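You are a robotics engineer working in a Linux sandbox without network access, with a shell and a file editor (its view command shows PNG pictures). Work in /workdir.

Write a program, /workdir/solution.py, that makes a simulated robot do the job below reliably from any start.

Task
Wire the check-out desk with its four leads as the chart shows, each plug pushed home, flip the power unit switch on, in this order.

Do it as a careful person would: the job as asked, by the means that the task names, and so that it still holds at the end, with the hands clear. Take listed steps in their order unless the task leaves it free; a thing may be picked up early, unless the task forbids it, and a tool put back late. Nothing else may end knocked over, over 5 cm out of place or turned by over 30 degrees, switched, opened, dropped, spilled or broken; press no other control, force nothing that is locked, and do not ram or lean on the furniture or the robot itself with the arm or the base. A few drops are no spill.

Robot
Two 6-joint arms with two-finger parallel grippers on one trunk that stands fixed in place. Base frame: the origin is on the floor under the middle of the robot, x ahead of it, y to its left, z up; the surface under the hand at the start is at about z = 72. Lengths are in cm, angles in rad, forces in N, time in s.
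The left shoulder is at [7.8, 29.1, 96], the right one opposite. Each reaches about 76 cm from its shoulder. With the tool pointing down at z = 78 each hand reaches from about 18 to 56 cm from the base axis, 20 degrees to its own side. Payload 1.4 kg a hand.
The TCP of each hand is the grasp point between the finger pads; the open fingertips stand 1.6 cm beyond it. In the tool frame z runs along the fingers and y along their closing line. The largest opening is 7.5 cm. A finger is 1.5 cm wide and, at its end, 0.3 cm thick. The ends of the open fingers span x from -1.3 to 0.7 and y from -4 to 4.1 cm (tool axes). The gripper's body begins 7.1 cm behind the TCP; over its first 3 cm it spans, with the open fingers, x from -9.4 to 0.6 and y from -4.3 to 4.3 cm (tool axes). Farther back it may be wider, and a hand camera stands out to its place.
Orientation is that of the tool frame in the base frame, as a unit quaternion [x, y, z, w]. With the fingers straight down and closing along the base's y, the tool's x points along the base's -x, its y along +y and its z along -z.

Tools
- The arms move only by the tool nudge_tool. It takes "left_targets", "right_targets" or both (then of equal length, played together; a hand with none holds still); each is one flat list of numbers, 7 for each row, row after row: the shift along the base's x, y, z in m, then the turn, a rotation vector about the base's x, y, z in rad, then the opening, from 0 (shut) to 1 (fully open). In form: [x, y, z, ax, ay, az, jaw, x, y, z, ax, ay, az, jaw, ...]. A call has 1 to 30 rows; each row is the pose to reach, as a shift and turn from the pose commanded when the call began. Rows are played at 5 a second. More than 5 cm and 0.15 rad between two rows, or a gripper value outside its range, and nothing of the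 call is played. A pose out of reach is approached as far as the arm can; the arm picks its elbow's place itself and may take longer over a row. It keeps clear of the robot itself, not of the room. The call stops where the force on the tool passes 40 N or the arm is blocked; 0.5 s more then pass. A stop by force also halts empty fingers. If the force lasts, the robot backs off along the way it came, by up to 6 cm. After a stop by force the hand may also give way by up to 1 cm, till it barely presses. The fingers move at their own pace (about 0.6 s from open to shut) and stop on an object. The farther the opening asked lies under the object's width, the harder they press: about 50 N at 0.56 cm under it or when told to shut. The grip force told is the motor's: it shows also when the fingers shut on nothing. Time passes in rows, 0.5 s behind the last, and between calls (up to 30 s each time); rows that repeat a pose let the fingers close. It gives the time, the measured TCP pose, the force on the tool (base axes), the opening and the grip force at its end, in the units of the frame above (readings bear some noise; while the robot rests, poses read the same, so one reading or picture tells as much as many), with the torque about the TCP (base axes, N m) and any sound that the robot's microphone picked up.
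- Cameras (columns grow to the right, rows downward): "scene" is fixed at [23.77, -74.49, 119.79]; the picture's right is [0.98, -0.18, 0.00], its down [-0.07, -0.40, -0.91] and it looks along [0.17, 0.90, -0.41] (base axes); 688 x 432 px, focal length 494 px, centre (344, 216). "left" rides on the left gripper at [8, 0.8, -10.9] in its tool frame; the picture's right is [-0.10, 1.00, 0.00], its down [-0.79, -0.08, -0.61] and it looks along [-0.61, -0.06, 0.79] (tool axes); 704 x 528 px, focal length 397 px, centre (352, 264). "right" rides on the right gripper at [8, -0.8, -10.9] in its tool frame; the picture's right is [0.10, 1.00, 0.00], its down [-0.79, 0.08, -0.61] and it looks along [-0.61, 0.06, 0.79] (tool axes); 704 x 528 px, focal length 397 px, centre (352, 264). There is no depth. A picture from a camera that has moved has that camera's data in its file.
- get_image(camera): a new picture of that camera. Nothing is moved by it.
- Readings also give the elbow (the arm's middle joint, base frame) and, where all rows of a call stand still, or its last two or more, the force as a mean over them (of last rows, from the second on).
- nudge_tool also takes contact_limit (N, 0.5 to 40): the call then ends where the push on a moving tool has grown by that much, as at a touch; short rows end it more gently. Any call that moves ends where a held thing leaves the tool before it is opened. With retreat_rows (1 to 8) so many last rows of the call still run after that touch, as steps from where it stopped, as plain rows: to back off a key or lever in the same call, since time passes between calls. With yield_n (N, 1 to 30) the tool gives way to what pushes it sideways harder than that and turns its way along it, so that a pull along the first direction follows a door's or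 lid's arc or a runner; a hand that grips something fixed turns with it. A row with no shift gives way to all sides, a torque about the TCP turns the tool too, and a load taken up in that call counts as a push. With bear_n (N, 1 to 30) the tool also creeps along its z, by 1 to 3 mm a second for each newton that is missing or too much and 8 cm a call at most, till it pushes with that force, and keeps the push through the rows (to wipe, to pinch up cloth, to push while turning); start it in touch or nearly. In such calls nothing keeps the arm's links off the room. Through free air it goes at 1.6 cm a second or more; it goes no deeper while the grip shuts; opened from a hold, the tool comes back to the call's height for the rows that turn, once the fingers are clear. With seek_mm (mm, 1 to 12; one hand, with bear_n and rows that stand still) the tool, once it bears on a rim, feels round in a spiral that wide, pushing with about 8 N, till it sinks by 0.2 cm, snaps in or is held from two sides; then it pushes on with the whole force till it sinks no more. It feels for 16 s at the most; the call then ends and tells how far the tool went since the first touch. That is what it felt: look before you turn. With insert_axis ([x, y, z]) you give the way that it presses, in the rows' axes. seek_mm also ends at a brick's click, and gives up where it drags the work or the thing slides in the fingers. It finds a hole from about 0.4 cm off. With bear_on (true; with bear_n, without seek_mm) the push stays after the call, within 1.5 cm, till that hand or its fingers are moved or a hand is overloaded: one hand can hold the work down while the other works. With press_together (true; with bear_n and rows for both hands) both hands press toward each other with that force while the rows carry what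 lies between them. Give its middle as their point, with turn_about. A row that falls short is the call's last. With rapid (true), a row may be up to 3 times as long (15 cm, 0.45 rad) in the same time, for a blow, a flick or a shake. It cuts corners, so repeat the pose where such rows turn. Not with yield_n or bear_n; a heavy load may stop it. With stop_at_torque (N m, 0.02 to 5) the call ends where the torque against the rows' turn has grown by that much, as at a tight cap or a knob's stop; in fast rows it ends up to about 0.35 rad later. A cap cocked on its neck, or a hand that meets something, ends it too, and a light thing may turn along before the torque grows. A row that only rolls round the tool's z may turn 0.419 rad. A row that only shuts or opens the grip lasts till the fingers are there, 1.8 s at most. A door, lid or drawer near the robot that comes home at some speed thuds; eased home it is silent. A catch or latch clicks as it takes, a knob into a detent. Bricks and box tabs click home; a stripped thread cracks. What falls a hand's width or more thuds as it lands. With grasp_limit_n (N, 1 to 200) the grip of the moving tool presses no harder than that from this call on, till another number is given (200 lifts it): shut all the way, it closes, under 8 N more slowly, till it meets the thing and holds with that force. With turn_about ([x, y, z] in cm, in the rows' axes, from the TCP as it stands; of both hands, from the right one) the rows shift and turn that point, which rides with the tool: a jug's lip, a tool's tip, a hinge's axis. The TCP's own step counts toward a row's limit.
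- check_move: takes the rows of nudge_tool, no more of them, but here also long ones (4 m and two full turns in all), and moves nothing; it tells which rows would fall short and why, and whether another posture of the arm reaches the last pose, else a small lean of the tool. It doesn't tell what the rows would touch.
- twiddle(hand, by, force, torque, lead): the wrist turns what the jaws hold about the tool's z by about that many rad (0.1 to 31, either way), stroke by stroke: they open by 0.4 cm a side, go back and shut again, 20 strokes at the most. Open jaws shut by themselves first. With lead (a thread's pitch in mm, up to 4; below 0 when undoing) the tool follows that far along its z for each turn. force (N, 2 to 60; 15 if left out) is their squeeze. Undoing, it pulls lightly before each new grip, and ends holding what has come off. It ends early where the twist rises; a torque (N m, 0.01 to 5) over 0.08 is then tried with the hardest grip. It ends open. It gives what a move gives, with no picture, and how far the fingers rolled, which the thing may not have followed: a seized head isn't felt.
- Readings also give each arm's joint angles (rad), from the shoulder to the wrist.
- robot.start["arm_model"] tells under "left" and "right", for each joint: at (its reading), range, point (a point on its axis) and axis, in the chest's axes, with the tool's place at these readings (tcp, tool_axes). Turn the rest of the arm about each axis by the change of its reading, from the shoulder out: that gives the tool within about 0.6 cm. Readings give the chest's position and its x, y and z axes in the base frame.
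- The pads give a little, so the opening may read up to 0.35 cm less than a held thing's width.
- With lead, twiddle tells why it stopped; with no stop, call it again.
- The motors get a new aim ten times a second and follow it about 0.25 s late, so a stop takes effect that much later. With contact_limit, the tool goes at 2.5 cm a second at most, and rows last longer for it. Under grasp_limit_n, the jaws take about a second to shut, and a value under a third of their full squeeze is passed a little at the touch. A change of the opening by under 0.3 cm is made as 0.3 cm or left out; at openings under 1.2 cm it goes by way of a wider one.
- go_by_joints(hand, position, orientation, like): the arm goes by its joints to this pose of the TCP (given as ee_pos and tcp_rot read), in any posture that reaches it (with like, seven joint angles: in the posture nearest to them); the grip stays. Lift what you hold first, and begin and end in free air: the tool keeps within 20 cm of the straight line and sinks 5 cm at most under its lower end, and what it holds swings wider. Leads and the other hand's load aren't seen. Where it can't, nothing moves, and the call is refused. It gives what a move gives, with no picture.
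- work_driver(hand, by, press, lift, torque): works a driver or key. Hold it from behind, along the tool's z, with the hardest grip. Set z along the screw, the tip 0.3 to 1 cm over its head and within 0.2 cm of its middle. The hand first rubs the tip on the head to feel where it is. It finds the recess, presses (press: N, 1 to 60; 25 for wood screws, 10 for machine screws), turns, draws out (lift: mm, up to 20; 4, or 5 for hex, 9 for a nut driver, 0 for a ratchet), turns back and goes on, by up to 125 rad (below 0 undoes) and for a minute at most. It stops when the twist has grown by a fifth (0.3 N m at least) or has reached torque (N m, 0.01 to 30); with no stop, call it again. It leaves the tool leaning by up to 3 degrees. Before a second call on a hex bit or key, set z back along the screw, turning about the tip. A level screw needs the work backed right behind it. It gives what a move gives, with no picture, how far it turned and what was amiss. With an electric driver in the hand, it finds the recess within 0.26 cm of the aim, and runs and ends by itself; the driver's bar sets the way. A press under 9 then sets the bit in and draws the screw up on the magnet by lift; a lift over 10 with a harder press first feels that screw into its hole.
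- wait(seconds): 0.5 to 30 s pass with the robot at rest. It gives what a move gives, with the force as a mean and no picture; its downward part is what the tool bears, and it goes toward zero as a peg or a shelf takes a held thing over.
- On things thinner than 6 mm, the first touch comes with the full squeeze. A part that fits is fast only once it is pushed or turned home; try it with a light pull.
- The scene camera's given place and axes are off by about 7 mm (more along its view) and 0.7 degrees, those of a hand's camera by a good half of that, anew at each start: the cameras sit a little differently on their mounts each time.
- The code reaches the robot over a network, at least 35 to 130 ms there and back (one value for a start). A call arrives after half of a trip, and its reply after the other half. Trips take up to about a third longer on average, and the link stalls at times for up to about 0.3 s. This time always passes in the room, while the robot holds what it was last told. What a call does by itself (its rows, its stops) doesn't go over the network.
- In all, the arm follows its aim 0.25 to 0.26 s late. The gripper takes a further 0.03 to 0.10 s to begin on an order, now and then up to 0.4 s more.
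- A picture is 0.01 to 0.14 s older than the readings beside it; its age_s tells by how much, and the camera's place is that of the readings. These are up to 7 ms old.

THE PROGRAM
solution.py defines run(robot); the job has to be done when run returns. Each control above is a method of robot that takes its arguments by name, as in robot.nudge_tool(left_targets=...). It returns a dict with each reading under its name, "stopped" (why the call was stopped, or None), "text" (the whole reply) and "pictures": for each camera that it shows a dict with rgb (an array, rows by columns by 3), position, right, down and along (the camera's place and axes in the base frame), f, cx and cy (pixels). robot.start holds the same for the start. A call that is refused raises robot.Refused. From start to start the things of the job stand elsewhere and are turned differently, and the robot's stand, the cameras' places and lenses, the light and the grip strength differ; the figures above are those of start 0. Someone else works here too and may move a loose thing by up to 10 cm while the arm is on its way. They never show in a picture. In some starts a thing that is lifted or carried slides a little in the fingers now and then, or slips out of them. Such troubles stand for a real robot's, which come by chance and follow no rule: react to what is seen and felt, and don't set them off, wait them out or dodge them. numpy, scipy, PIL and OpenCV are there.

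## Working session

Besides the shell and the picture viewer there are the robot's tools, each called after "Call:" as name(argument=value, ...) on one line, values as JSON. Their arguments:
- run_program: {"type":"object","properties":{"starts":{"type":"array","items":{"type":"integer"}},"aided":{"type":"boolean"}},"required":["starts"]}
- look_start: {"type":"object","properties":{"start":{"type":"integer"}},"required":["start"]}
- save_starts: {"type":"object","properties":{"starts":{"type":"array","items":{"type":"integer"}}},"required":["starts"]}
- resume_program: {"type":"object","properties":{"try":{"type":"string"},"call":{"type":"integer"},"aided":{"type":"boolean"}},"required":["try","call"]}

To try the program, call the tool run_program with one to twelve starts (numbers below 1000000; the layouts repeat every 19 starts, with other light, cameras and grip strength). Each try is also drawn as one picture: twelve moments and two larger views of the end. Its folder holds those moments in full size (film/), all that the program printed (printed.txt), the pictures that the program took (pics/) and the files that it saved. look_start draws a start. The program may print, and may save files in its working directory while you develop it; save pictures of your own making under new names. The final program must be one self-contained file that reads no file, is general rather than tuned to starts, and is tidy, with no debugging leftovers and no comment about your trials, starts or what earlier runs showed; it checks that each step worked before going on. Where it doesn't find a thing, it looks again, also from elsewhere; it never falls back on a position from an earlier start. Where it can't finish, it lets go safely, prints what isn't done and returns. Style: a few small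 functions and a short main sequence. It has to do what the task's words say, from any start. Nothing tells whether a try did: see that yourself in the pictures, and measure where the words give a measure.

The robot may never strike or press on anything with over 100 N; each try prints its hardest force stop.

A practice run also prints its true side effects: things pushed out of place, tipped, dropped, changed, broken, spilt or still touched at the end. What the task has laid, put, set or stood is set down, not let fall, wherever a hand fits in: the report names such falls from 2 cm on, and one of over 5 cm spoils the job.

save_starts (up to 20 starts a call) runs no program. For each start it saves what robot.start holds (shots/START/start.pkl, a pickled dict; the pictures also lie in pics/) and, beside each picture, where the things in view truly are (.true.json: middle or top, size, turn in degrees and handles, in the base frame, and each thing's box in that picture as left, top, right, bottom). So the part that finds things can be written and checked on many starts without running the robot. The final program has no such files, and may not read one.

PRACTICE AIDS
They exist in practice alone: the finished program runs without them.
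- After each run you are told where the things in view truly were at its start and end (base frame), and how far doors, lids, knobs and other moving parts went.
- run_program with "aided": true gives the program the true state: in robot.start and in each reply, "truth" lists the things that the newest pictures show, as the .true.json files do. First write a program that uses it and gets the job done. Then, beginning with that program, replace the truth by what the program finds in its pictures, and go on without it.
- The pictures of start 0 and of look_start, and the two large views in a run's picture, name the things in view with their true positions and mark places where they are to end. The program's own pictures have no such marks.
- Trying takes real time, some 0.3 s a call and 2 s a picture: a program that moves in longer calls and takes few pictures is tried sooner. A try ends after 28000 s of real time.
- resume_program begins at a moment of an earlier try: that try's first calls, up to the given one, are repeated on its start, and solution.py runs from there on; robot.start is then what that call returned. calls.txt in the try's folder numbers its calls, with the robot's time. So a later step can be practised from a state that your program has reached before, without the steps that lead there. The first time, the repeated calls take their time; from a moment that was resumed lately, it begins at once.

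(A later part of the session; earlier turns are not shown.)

```bash
cd /workdir; ls; ls dev runs; wc -l dev/*.py; cat dev/panel.py
```

```text
dev
pics
runs
shots
solution.py
start0
view
dev:
__pycache__
arm.py
avg.npy
avg.py
ba0.py
ba1.py
base.py
cams.pkl
grid.py
kin.py
mont.py
panel.py
plug.py
show.py
sv.pkl
t1.py
t2.py
t3.py
t4.py
t5.py
views.pkl

runs:
002_start1
003_start0
004_start0
004_start1
004_start8
005_start0
   54 dev/arm.py
   26 dev/avg.py
   58 dev/ba0.py
   39 dev/ba1.py
   29 dev/base.py
   13 dev/grid.py
   22 dev/kin.py
   15 dev/mont.py
  117 dev/panel.py
   53 dev/plug.py
    9 dev/show.py
   15 dev/t1.py
   35 dev/t2.py
   24 dev/t3.py
   37 dev/t4.py
   32 dev/t5.py
  578 total
import numpy as np, cv2
from scipy.optimize import least_squares
from scipy.spatial.transform import Rotation as Rot
GLYPHS = {
 'A': (105, '14 0 52 100 91 0; 30 33 75 33'),
 'B': (105, '62 52 77 58 83 73 80 86 66 92 20 92 20 8 66 8 82 14 88 29 82 45 62 52 20 52'),
 'C': (105, '90 72 78 88 55 93 30 85 17 62 17 38 30 15 55 7 78 13 91 30'),
 'D': (105, '20 8 20 92 52 92 76 83 88 62 88 38 76 16 54 8 20 8'),
 'E': (97, '80 92 20 92 20 8 83 8; 20 51 76 51'),
 'I': (40, '20 0 20 100'),
 'L': (89, '20 100 20 8 76 8'),
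 'M': (121, '19 0 19 92 29 92 60 5 92 92 102 92 102 0'),
 'N': (105, '19 0 19 92 27 92 78 8 86 8 86 100'),
 'O': (113, '56 93 30 85 17 62 17 38 30 15 56 7 83 15 96 38 96 62 83 85 56 93'),
 'P': (97, '20 0 20 92 58 92 76 85 81 68 76 50 58 43 20 43'),
 'R': (105, '20 0 20 92 62 92 80 86 85 70 79 53 62 46 20 46; 60 46 90 0'),
 'S': (97, '78 76 68 90 48 93 26 89 18 74 26 59 70 44 81 29 72 12 48 7 25 11 14 26'),
 'T': (89, '10 92 79 92; 44 92 44 0'),
 'U': (105, '19 100 19 38 27 15 52 7 77 15 85 38 85 100'),
 'W': (137, '10 100 37 2 68 98 100 2 127 100'),
 ' ': (40, '')}
HOLES={'usb':(1.36,.6),'lan':(1.34,.95),'dc':(.7,.7)}
# name, y, light case, sockets (label, y from the middle, kind)
DEVICES=[('SCANNER',34.5,False,[('USB',0,'usb')]),('PRINTER',21.8,True,[('USB',0,'usb')]),
 ('TERMINAL',0,False,[('PRINT',8.4,'usb'),('SCAN',2.8,'usb'),('DC IN',-2.8,'dc'),('NET',-8.4,'lan')]),
 ('ROUTER',-23,True,[('LAN',2.8,'lan'),('WAN',-2.8,'lan')]),('POWER',-37.5,False,[('DC OUT',0,'dc')])]
WORDS={'SCANNER':.87,'PRINTER':.974,'TERMINAL':.827,'ROUTER':.936,'POWER':.94,'USB':.85,'PRINT':.874,'SCAN':.847,'DC IN':.851,'NET':.878,'LAN':.868,'WAN':.838,'DC OUT':.737}
PX=25; Y0=41; Z0=2.8; W=85*PX; H=int(5.6*PX)
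def draw(fine=8):
    S=PX*fine; im=np.zeros((H*fine,W*fine),np.uint8); marks=[]
    at=lambda y,z:np.round(np.stack([(Y0-np.asarray(y))*S-.5,(Z0-np.asarray(z))*S-.5],-1)).astype(np.int32)
    def box(y,z,w,h,v): cv2.rectangle(im,at(y+w/2,z+h/2),at(y-w/2,z-h/2),v,-1)
    def word(text,y,z,h,ink,paper,tag):
        u=h/100; y+=u*sum(GLYPHS[c][0] for c in text)/2
        for c in text:
            adv,strokes=GLYPHS[c]
            if strokes:
                for s in strokes.split(';'):
                    p=np.array(s.split(),float).reshape(-1,2)
                    cv2.polylines(im,[at(y-u*p[:,0],z+u*(p[:,1]-50))],False,ink,int(19*u*S))
                for s in(1,-1): box(y-u*adv/2,z+s*(h/2+.1),u*adv+.1,.2,paper)
                marks.append((y-u*adv/2,z,max(u*adv+.2,.9),h+.35,tag))
            y-=u*adv
    for name,y,light,socks in DEVICES:
        ink,paper=(30,200) if light else (200,30)
        box(y,0,max(abs(s[1]) for s in socks)*2+9,5.6,paper)
        word(name,y+.015,-2.015,WORDS[name],ink,paper,name)
        for label,dy,kind in socks:
            word(label,y+dy+.012,1.715,WORDS[label],ink,paper,name+label)
            box(y+dy,0,2.62,1.82,200)
            if kind=='dc': cv2.circle(im,at(y+dy,0),int(.35*S),30,-1)
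            else: box(y+dy,0,*HOLES[kind],30)
            marks.append((y+dy,0,3.1,2.2,name+label+'#'))
    return cv2.GaussianBlur(cv2.resize(im,(W,H),interpolation=cv2.INTER_AREA).astype('f4'),(0,0),.8),marks
TEMPL,MARKS=draw()
class Cam:
    def __init__(s,pic,p,R): s.pic=pic; s.p=np.array(p,float); s.R=R; s.f=pic['f']; s.c=np.array([pic['cx']-.5,pic['cy']-.5])
    def proj(s,X):
        q=(X-s.p)@s.R; return q[...,:2]/np.maximum(q[...,2:],.1)*s.f+s.c
    def moved(s,d): return Cam(s.pic,s.p+d[:3],Rot.from_rotvec(d[3:]).as_matrix()@s.R)
def cam_of(pic,off):
    return Cam(pic,np.array(pic['position'])-off,Rot.from_matrix(np.array([pic['right'],pic['down'],pic['along']]).T).as_matrix())
def rectify(cam,grey,pad,px=PX):
    # panel frame: plane x=0, z=0 at sockets
    A=np.array([[0,0,0],[-1/px,0,Y0+pad-.5/px],[0,-1/px,Z0+pad-.5/px]])-np.outer(cam.p,[0,0,1])
    K=np.array([[cam.f,0,cam.c[0]],[0,cam.f,cam.c[1]],[0,0,1]])
    return cv2.warpPerspective(grey,K@cam.R.T@A,(int(round((W/PX+2*pad)*px)),int(round((H/PX+2*pad)*px))),flags=cv2.INTER_CUBIC|cv2.WARP_INVERSE_MAP)
def window(y,z,w,h,px=PX):
    return int(round((Y0-y-w/2)*px)),int(round((Z0-z-h/2)*px)),int(round(w*px)),int(round(h*px))
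def match(cam,grey,pad,T=None,least=.8):
    T=TEMPL if T is None else T
    flat=rectify(cam,grey,pad); n=int(round(pad*PX)); out=[]
    for i,(y,z,w,h,_) in enumerate(MARKS):
        u,v=cam.proj(np.array([0,y,z]))
        if not(8<u<696 and 8<v<520): continue
        a,b,w,h=window(y,z,w,h)
        m=cv2.matchTemplate(flat[b:b+h+2*n,a:a+w+2*n],T[b:b+h,a:a+w],cv2.TM_CCOEFF_NORMED)
        _,s,_,(c,r)=cv2.minMaxLoc(m)
        if s<least or not(0<c<2*n and 0<r<2*n): continue
        top=lambda a:(a[2]-a[0])/(2*(2*a[1]-a[0]-a[2])+1e-9)
        d=(np.array([c+top(m[r,c-1:c+2]),r+top(m[r-1:r+2,c])])-n)/PX
        out.append((i,s,*cam.proj(np.array([0,y-d[0],z-d[1]]))))
    return np.array(out).reshape(-1,4)
XM=np.array([[0,m[0],m[1]] for m in MARKS])
def fit(cam,prior,X,uv,sig,sd):
    def res(d):
        c=cam.moved(d); e=(c.proj(X)-uv)/sig
        e=e/(1+(e**2).sum(1,keepdims=True)/8)**.25
        return np.r_[e.ravel(),np.r_[c.p-prior.p,Rot.from_matrix(c.R@prior.R.T).as_rotvec()]/sd]
    s=least_squares(res,np.zeros(6),method='lm')
    return cam.moved(s.x),s.jac
UNITS=[(y+dy,.65,3.6,3.5) for _,y,_,ss in DEVICES for _,dy,_ in ss]+[(y,-1.95,.9*len(n),1.2) for n,y,_,_ in DEVICES]
def coarse(prior,grey,pad,sd,px=12.5):
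    flat=rectify(prior,cv2.GaussianBlur(grey,(0,0),.7),pad,px); T=cv2.resize(TEMPL,None,fx=px/PX,fy=px/PX,interpolation=cv2.INTER_AREA); n=int(round(pad*px))
    maps=[]
    for y,z,w,h in UNITS:
        a,b,w,h=window(y,z,w,h,px)
        maps.append(np.nan_to_num(cv2.matchTemplate(flat[b:b+h+2*n,a:a+w+2*n],T[b:b+h,a:a+w],cv2.TM_CCOEFF_NORMED)).clip(0,.999))
    k=int(.9*px); total=sum(np.maximum(cv2.dilate(m,np.ones((2*k+1,2*k+1)))-.45,0)**2 for m in maps)
    total=cv2.GaussianBlur(total,(0,0),3)
    _,_,_,(c,r)=cv2.minMaxLoc(total); X=[];uv=[]; k+=4
    for (y,z,_,_),m in zip(UNITS,maps):
        r0,c0=max(r-k,0),max(c-k,0)
        _,s,_,(cc,rr)=cv2.minMaxLoc(m[r0:r+k+1,c0:c+k+1])
        if s>.6: X.append([0,y,z]); uv.append(prior.proj(np.array([0,y-(cc+c0-n)/px,z-(rr+r0-n)/px])))
    if not X: return None
    return fit(prior,prior,np.array(X),np.array(uv),1.5,sd)[0]
def locate(prior,pad=4,sd=np.array([1,1,1,.05,.05,.05]),T=None):
    grey=cv2.cvtColor(prior.pic['rgb'],cv2.COLOR_RGB2GRAY).astype('f4')
    cam=coarse(prior,grey,pad,sd)
    if cam is None: return None
    for pad,sig,least in((.4,1,.7),(.4,.5,.75),(.16,.25,.8),(.16,.25,.8)):
        m=match(cam,grey,pad,T,least)
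        if len(m)<4: return None
        cam,J=fit(cam,prior,XM[m[:,0].astype(int)],m[:,2:],sig,sd)
    cam.m=m; cam.err=cam.proj(XM[m[:,0].astype(int)])-m[:,2:]; cam.cov=np.linalg.inv(J.T@J)
    return cam
```

```bash
cd /workdir; cat dev/kin.py dev/arm.py dev/plug.py dev/show.py; cat solution.py
```

```text
import numpy as np
from scipy.spatial.transform import Rotation as Rot
J6=[0,1,3,4,5,6]
class Chain:
    def __init__(s,start,side):
        m=start['arm_model'][side]; c=np.array(start['chest position'])
        s.at=np.array(m['at'])[J6]; s.pt=np.array(m['point'])[J6]+c; s.ax=np.array(m['axis'])[J6]; s.ax/=np.linalg.norm(s.ax,axis=1)[:,None]
        s.tcp=np.array(m['tcp'])+c; s.R0=Rot.from_matrix(np.array(m['tool_axes']).T).as_matrix(); s.rng=np.array(m['range'])[J6]
    def fk(s,q):
        R=np.eye(3); t=np.zeros(3); ax=[]; pt=[]
        for a,p,d in zip(s.ax,s.pt,q-s.at):
            ax.append(R@a); pt.append(R@p+t)
            Q=Rot.from_rotvec(a*d).as_matrix(); t=t+R@(p-Q@p); R=R@Q
        p=R@s.tcp+t; ax=np.array(ax)
        return p,R@s.R0,np.vstack([np.cross(ax,p-np.array(pt)).T,ax.T])
    def ik(s,p,R,q):
        q=np.array(q,float)
        for _ in range(20):
            p1,R1,J=s.fk(q); e=np.r_[p-p1,Rot.from_matrix(R@R1.T).as_rotvec()]
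            q+=np.linalg.solve(J,e)
            if np.abs(e).max()<1e-5:break
        return q
import numpy as np, pickle, time
from panel import *
from kin import *
DOWN=np.diag([-1.,1,-1]); DESK=-3.0
def ori(tilt,yaw=0.,roll=0.):
    return Rot.from_euler('ZXY',[yaw,roll,-tilt],degrees=True).as_matrix()@DOWN
def rv(A): return Rot.from_matrix(A).as_rotvec()
def rm(w): return Rot.from_rotvec(w).as_matrix()
LOG=[]; TXT=open('log.txt','w')
np.set_printoptions(precision=2,suppress=True,linewidth=200)
def say(*a): print(*a,file=TXT,flush=True)
def save(): pickle.dump(LOG,open('log.pkl','wb'))
class Arm:
    def __init__(s,robot,side,desk):
        s.r=robot; s.side=side; s.C=Chain(robot.start,side); s.note(robot.start); s.aim=s.q.copy(); s.jaw=1.
        c=cam_of(robot.start['pictures'][side],0); p,R,_=s.C.fk(s.q); s.mp=R.T@(c.p-p); s.mR=R.T@c.R
        s.x=np.r_[np.zeros(6),desk]; s.P=np.diag(np.r_[np.radians([1,1.5,1.5,3,2,2]),1.5,.5,.7]**2); s.qlast=s.q.copy()
        s.band=np.radians([[-.45,-1.6,-.9,-.9,-.4,-.6],[.45,1.1,.9,.75,.4,.7]])
    def note(s,rep):
        s.rep=rep; g=lambda k:np.array(rep[s.side+'_'+k],float)
        s.q=s.C.ik(g('ee_pos'),Rot.from_quat(g('tcp_rot')).as_matrix(),g('joint angles')[J6]); s.F=g('ft_force'); s.gap=float(g('finger_gap'))
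    def pose(s,q=None):
        p,R,_=s.C.fk((s.q if q is None else q)+s.x[:6]); return p-s.x[6:],R
    def joints(s,p,R): return s.C.ik(np.array(p)+s.x[6:],R,s.q+s.x[:6])-s.x[:6]
    def send(s,qs,jaw=None,step=3.,hold=0,**kw):
        jaw=s.jaw if jaw is None else jaw; p0,R0,_=s.C.fk(s.aim); rows=[]; pa,Ra=p0,R0
        for q in qs:
            p,R,_=s.C.fk(q); w=rv(R@Ra.T); n=int(max(1,np.ceil(np.linalg.norm(p-pa)/step),np.ceil(np.linalg.norm(w)/.12)))
            rows+=[[*((pa+(p-pa)*k/n-p0)/100),*rv(rm(w*k/n)@Ra@R0.T),jaw] for k in range(1,n+1)]; pa,Ra=p,R
        rows+=[rows[-1]]*hold; q0=s.q
        rep=s.r.nudge_tool(**{s.side+'_targets':[float(x) for r in rows for x in r]},**kw)
        s.note(rep); s.aim=np.array(qs[-1]); s.jaw=jaw
        LOG.append(('move',s.side,dict(q0=q0,q=s.q,aim=s.aim,rep={k:v for k,v in rep.items() if k!='pictures'})))
        extra=[l for l in rep['text'].split('\n') if not l.startswith(('left','right','chest','t:'))]
        say(s.side[0],rep['t'],'at',s.pose()[0],'e',np.degrees(s.aim-s.q),'F',s.F,'gap',s.gap,rep['stopped'] or '',*extra)
        return rep
    def go(s,p,R,jaw=None,step=3.,hold=2,**kw):
        q=s.joints(p,R); d=q-s.q
        lead=np.where(d>0,s.band[1],s.band[0])
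        return s.send([np.where(abs(d)>np.radians(.04),q+lead,s.q+(s.aim-s.q)*.7)],jaw,step,hold,**kw)
    def look(s,tag=''):
        rep=s.r.get_image(camera=s.side); pic=rep['pictures'][s.side]; c=cam_of(pic,0)
        R=c.R@s.mR.T; s.q=s.C.ik(c.p-R@s.mp,R,s.q)
        s.P[:6,:6]+=np.diag((np.radians(.15)+.02*abs(s.q-s.qlast).sum()/3)**2*np.ones(6)); s.qlast=s.q.copy()
        p,R=s.pose(); prior=Cam(pic,p+R@s.mp,R@s.mR); cam=locate(prior)
        if cam is not None:
            Rt=cam.R@s.mR.T; pt=cam.p-Rt@s.mp
            J=s.C.fk(s.q+s.x[:6])[2]; Hm=np.c_[J,-np.eye(6)[:,:3]]; y=np.r_[pt-p,rv(Rt@R.T)]
            N=np.diag([.01]*3+[.0005]*3)**2; K=s.P@Hm.T@np.linalg.inv(Hm@s.P@Hm.T+N); s.x=s.x+K@y; s.P=s.P-K@Hm@s.P
            say(' look',rep['taken'] if 0 else '',tag,len(cam.m),'%.2f'%cam.err.std(),'tcp',pt,'surprise',y[:3],np.degrees(y[3:]))
        else: say(' look',tag,'no panels'); cam=prior
        LOG.append(('look',s.side,dict(tag=tag,cam=cam,q=s.q,aim=s.aim,truth=rep.get('truth'),gap=s.gap,mp=s.mp,mR=s.mR)))
        s.truth=rep.get('truth')
        return cam
from panel import *
import itertools
DESK=-3.0
def rv(A): return Rot.from_matrix(A).as_rotvec()
def rm(w): return Rot.from_rotvec(w).as_matrix()
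BODY={'grey':np.array([3.2,1.75,1.3]),'blue':np.array([3.2,1.75,1.3]),'yellow':np.array([3.2,1.75,1.5]),'black':np.array([3.2,1.35,1.3])}
ROUND=.15
CORN=np.array(list(itertools.product((-1,1),repeat=3)))
def sample(im,uv):
    return cv2.remap(im,uv[...,0].astype('f4'),uv[...,1].astype('f4'),cv2.INTER_LINEAR)
def tones(cam):
    rgb=cv2.GaussianBlur(cam.pic['rgb'].astype('f4'),(0,0),.7)
    X=np.stack(np.broadcast_arrays(*np.meshgrid(np.arange(-32,-2,.7),np.arange(-42,38,.7)),DESK),-1).reshape(-1,3); uv=cam.proj(X)
    uv=uv[(uv>0).all(1)&(uv[:,0]<703)&(uv[:,1]<250)]
    c=sample(rgb,uv[None])[0]; warm=np.log((c[:,0]+1)/(c[:,2]+1)); c=c[warm>np.percentile(warm,35)]
    return (rgb+2)/(np.median(c,0)+2)
def likeness(t,colour):
    g=np.log(t[...,1]); cool=np.log(t[...,2]/t[...,0]); up=lambda v,a,b:np.clip((v-a)/(b-a),0,1)
    if colour=='yellow': return up(cool,-.4,-.9)
    if colour=='blue': return up(cool,.7,1.05)
    neutral=up(cool,.15,.32)*up(cool,.95,.7)
    return neutral*(up(g,-.75,-.45) if colour=='grey' else up(g,-.15,-.45))
def rim(cam,p,R,size):
    C=CORN*(size/2-ROUND); uv=cam.proj(p+C@R.T); hull=cv2.convexHull(uv.astype('f4'),returnPoints=False).ravel(); X=[];N=[]
    for a,b in zip(hull,np.roll(hull,-1)):
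        d=uv[b]-uv[a]; n=np.array([d[1],-d[0]])/np.linalg.norm(d); n*=np.sign(n@(uv[a]-uv.mean(0)))
        for k in np.linspace(0,1,int(np.linalg.norm(d)/2.5)+2): X.append(C[a]+k*(C[b]-C[a])); N.append(n)
    X,N=np.array(X),np.array(N); uv=cam.proj(p+X@R.T); free=np.ones(len(X),bool)
    for x in np.arange(0,3,.25):
        c=p-R[:,0]*(size[0]/2+x); free&=np.linalg.norm(uv-cam.proj(c),axis=1)>.5*cam.f/np.linalg.norm(c-cam.p)
    return X[free],N[free]
def edge_at(cam,p,R,X,N):
    P=p+X@R.T; return cam.proj(P)+N*(ROUND*cam.f/((P-cam.p)@cam.R[:,2]))[:,None]
def edges(cam,t,colour,p,R,size,reach):
    X,N=rim(cam,p,R,size); uv=edge_at(cam,p,R,X,N); s=np.arange(-reach-2.5,reach+2.6,.5); T=N[:,::-1]*[1,-1]
    prof=sum(sample(t,(uv+k*T)[:,None]+s[:,None]*N[:,None]) for k in(-1,0,1))/3+1e-3
    like=likeness(prof,colour); d=prof[:,7:-3]-prof[:,3:-7]; m=prof[:,7:-3]+prof[:,3:-7]
    step=np.sqrt((d**2).sum(2)*.3+((d-m*((d*m).sum(2)/(m*m).sum(2))[...,None])**2).sum(2)*3)
    gate=like[:,:-10]*(1.15-like[:,10:]); k=(step*gate).argmax(1); i=np.arange(len(k))
    for _ in range(2): k=np.clip(k,1,step.shape[1]-2); k=k+np.stack([step[i,k+j] for j in(-1,0,1)]).argmax(0)-1
    ok=(k>0)&(k<step.shape[1]-1); k=np.clip(k,1,step.shape[1]-2); a,b,c=(step[i,k+j] for j in(-1,0,1))
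    ok&=(b*gate[i,k]>.035)&(b>=np.maximum(a,c))&(uv>4).all(1)&(uv[:,0]<699)
    at=s[k+5]+.5*np.clip((c-a)/(2*(2*b-a-c)+1e-9),-1,1)
    return X[ok],N[ok],(uv+N*at[:,None])[ok],len(X)
def fit_plug(cam,t,colour,p0,R0,sd,reaches=(8,5,3,2),size=None):
    size=BODY[colour] if size is None else size; x=np.zeros(6); pose=lambda x:(p0+R0@x[:3],R0@rm(x[3:]))
    for reach in reaches:
        X,N,uv,n=edges(cam,t,colour,*pose(x),size,reach); sig=max(.6,reach/4)
        def res(x):
            e=((edge_at(cam,*pose(x),X,N)-uv)*N).sum(1)/sig; return np.r_[e/(1+e*e/2)**.25/1.5,x/sd]
        s=least_squares(res,x,method='lm',x_scale=sd); x=s.x
    e=((edge_at(cam,*pose(x),X,N)-uv)*N).sum(1)
    return *pose(x),(abs(e)<1).sum()/n,(X,N,uv,e)
import sys,pickle,cv2,numpy as np; sys.path.insert(0,'/workdir/dev')
def sheet(ims,n,out='view/a.png'):
    h=max(i.shape[0] for i in ims); w=max(i.shape[1] for i in ims)
    ims=[cv2.copyMakeBorder(i,0,h-i.shape[0],0,w-i.shape[1],0) for i in ims]
    while len(ims)%n: ims.append(np.zeros_like(ims[0]))
    cv2.imwrite(out,np.vstack([np.hstack(ims[i:i+n]) for i in range(0,len(ims),n)]))
def crop(rgb,box=(0,0,704,528),s=1,txt='',gain=1):
    x,y,w,h=box; im=cv2.resize(np.ascontiguousarray(rgb[::-1,::-1,::-1][y:y+h,x:x+w]),None,fx=s,fy=s,interpolation=cv2.INTER_CUBIC if s>=1 else cv2.INTER_AREA)
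    im=cv2.convertScaleAbs(im,alpha=gain); cv2.putText(im,txt,(4,14),0,.5,(0,255,255)); return im
import sys; sys.path.insert(0,'/workdir/dev')
from arm import *
def run(robot):
    T=robot.start['truth']; sw=[t for t in T if 'switch' in t['name']][0]['centre']
    desk=np.array([sw[0]-3.5,sw[1]+37.5,75])
    LOG.append(('start',None,robot.start))
    R=Arm(robot,'right',desk); L=Arm(robot,'left',desk)
    try:
        L.go([-15,20,15],ori(10)); L.look()
        t=min([t for t in T if t['name']=='yellow plug'],key=lambda t:t['centre'][1])
        P=np.array(t['centre'])-desk; yaw=t['yaw']+90; O=ori(25,yaw); ax=rm([0,0,np.radians(yaw)])[:,0]
        G=P+ax*0.; G[2]=DESK+.2; G-=O[:,2]*1.6
        R.go(G+[0,0,8],O,jaw=.5); R.look('high')
        R.go(G+[0,0,2.5],O); R.look('above')
        L.go([-9,-12,4],ori(25,-75)); L.look('side')
        R.go(G+[0,0,.6],O,step=1); R.look('around')
        for dz in(0,-.4,-.8):
            R.go(G+[0,0,dz],O,step=1); R.look('low'); L.look('side')
        R.go(G+[0,0,0],O,step=1)
        R.send([R.aim],jaw=0,hold=3); R.look('shut'); L.look('side')
        R.go(G+[0,0,3],O,step=1); R.look('lifted')
        off=G-P-[0,0,.1]; off=rm([0,0,-np.radians(yaw)])@off
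        S=np.array([0,-20.2,0.])
        L.go([-7,-11,4],ori(25,-65))
        for k,d in enumerate([2,1.5,1.2,1,.8,.6,.5,.5,.5]):
            R.go(S+off-[2.75+d,0,0],ori(25),step=2); R.look('front'); say('   target',S+off-[2.75+d,0,0])
        L.look('side')
        for d in(0,-.5,-1,-1.5,-2,-3,-4):
            R.go(S+off-[2.75+d,0,0],ori(25),step=.3); R.look('push'); L.look('side'); say([t for t in R.truth if t['name']=='yellow plug'])
    finally: save()
```

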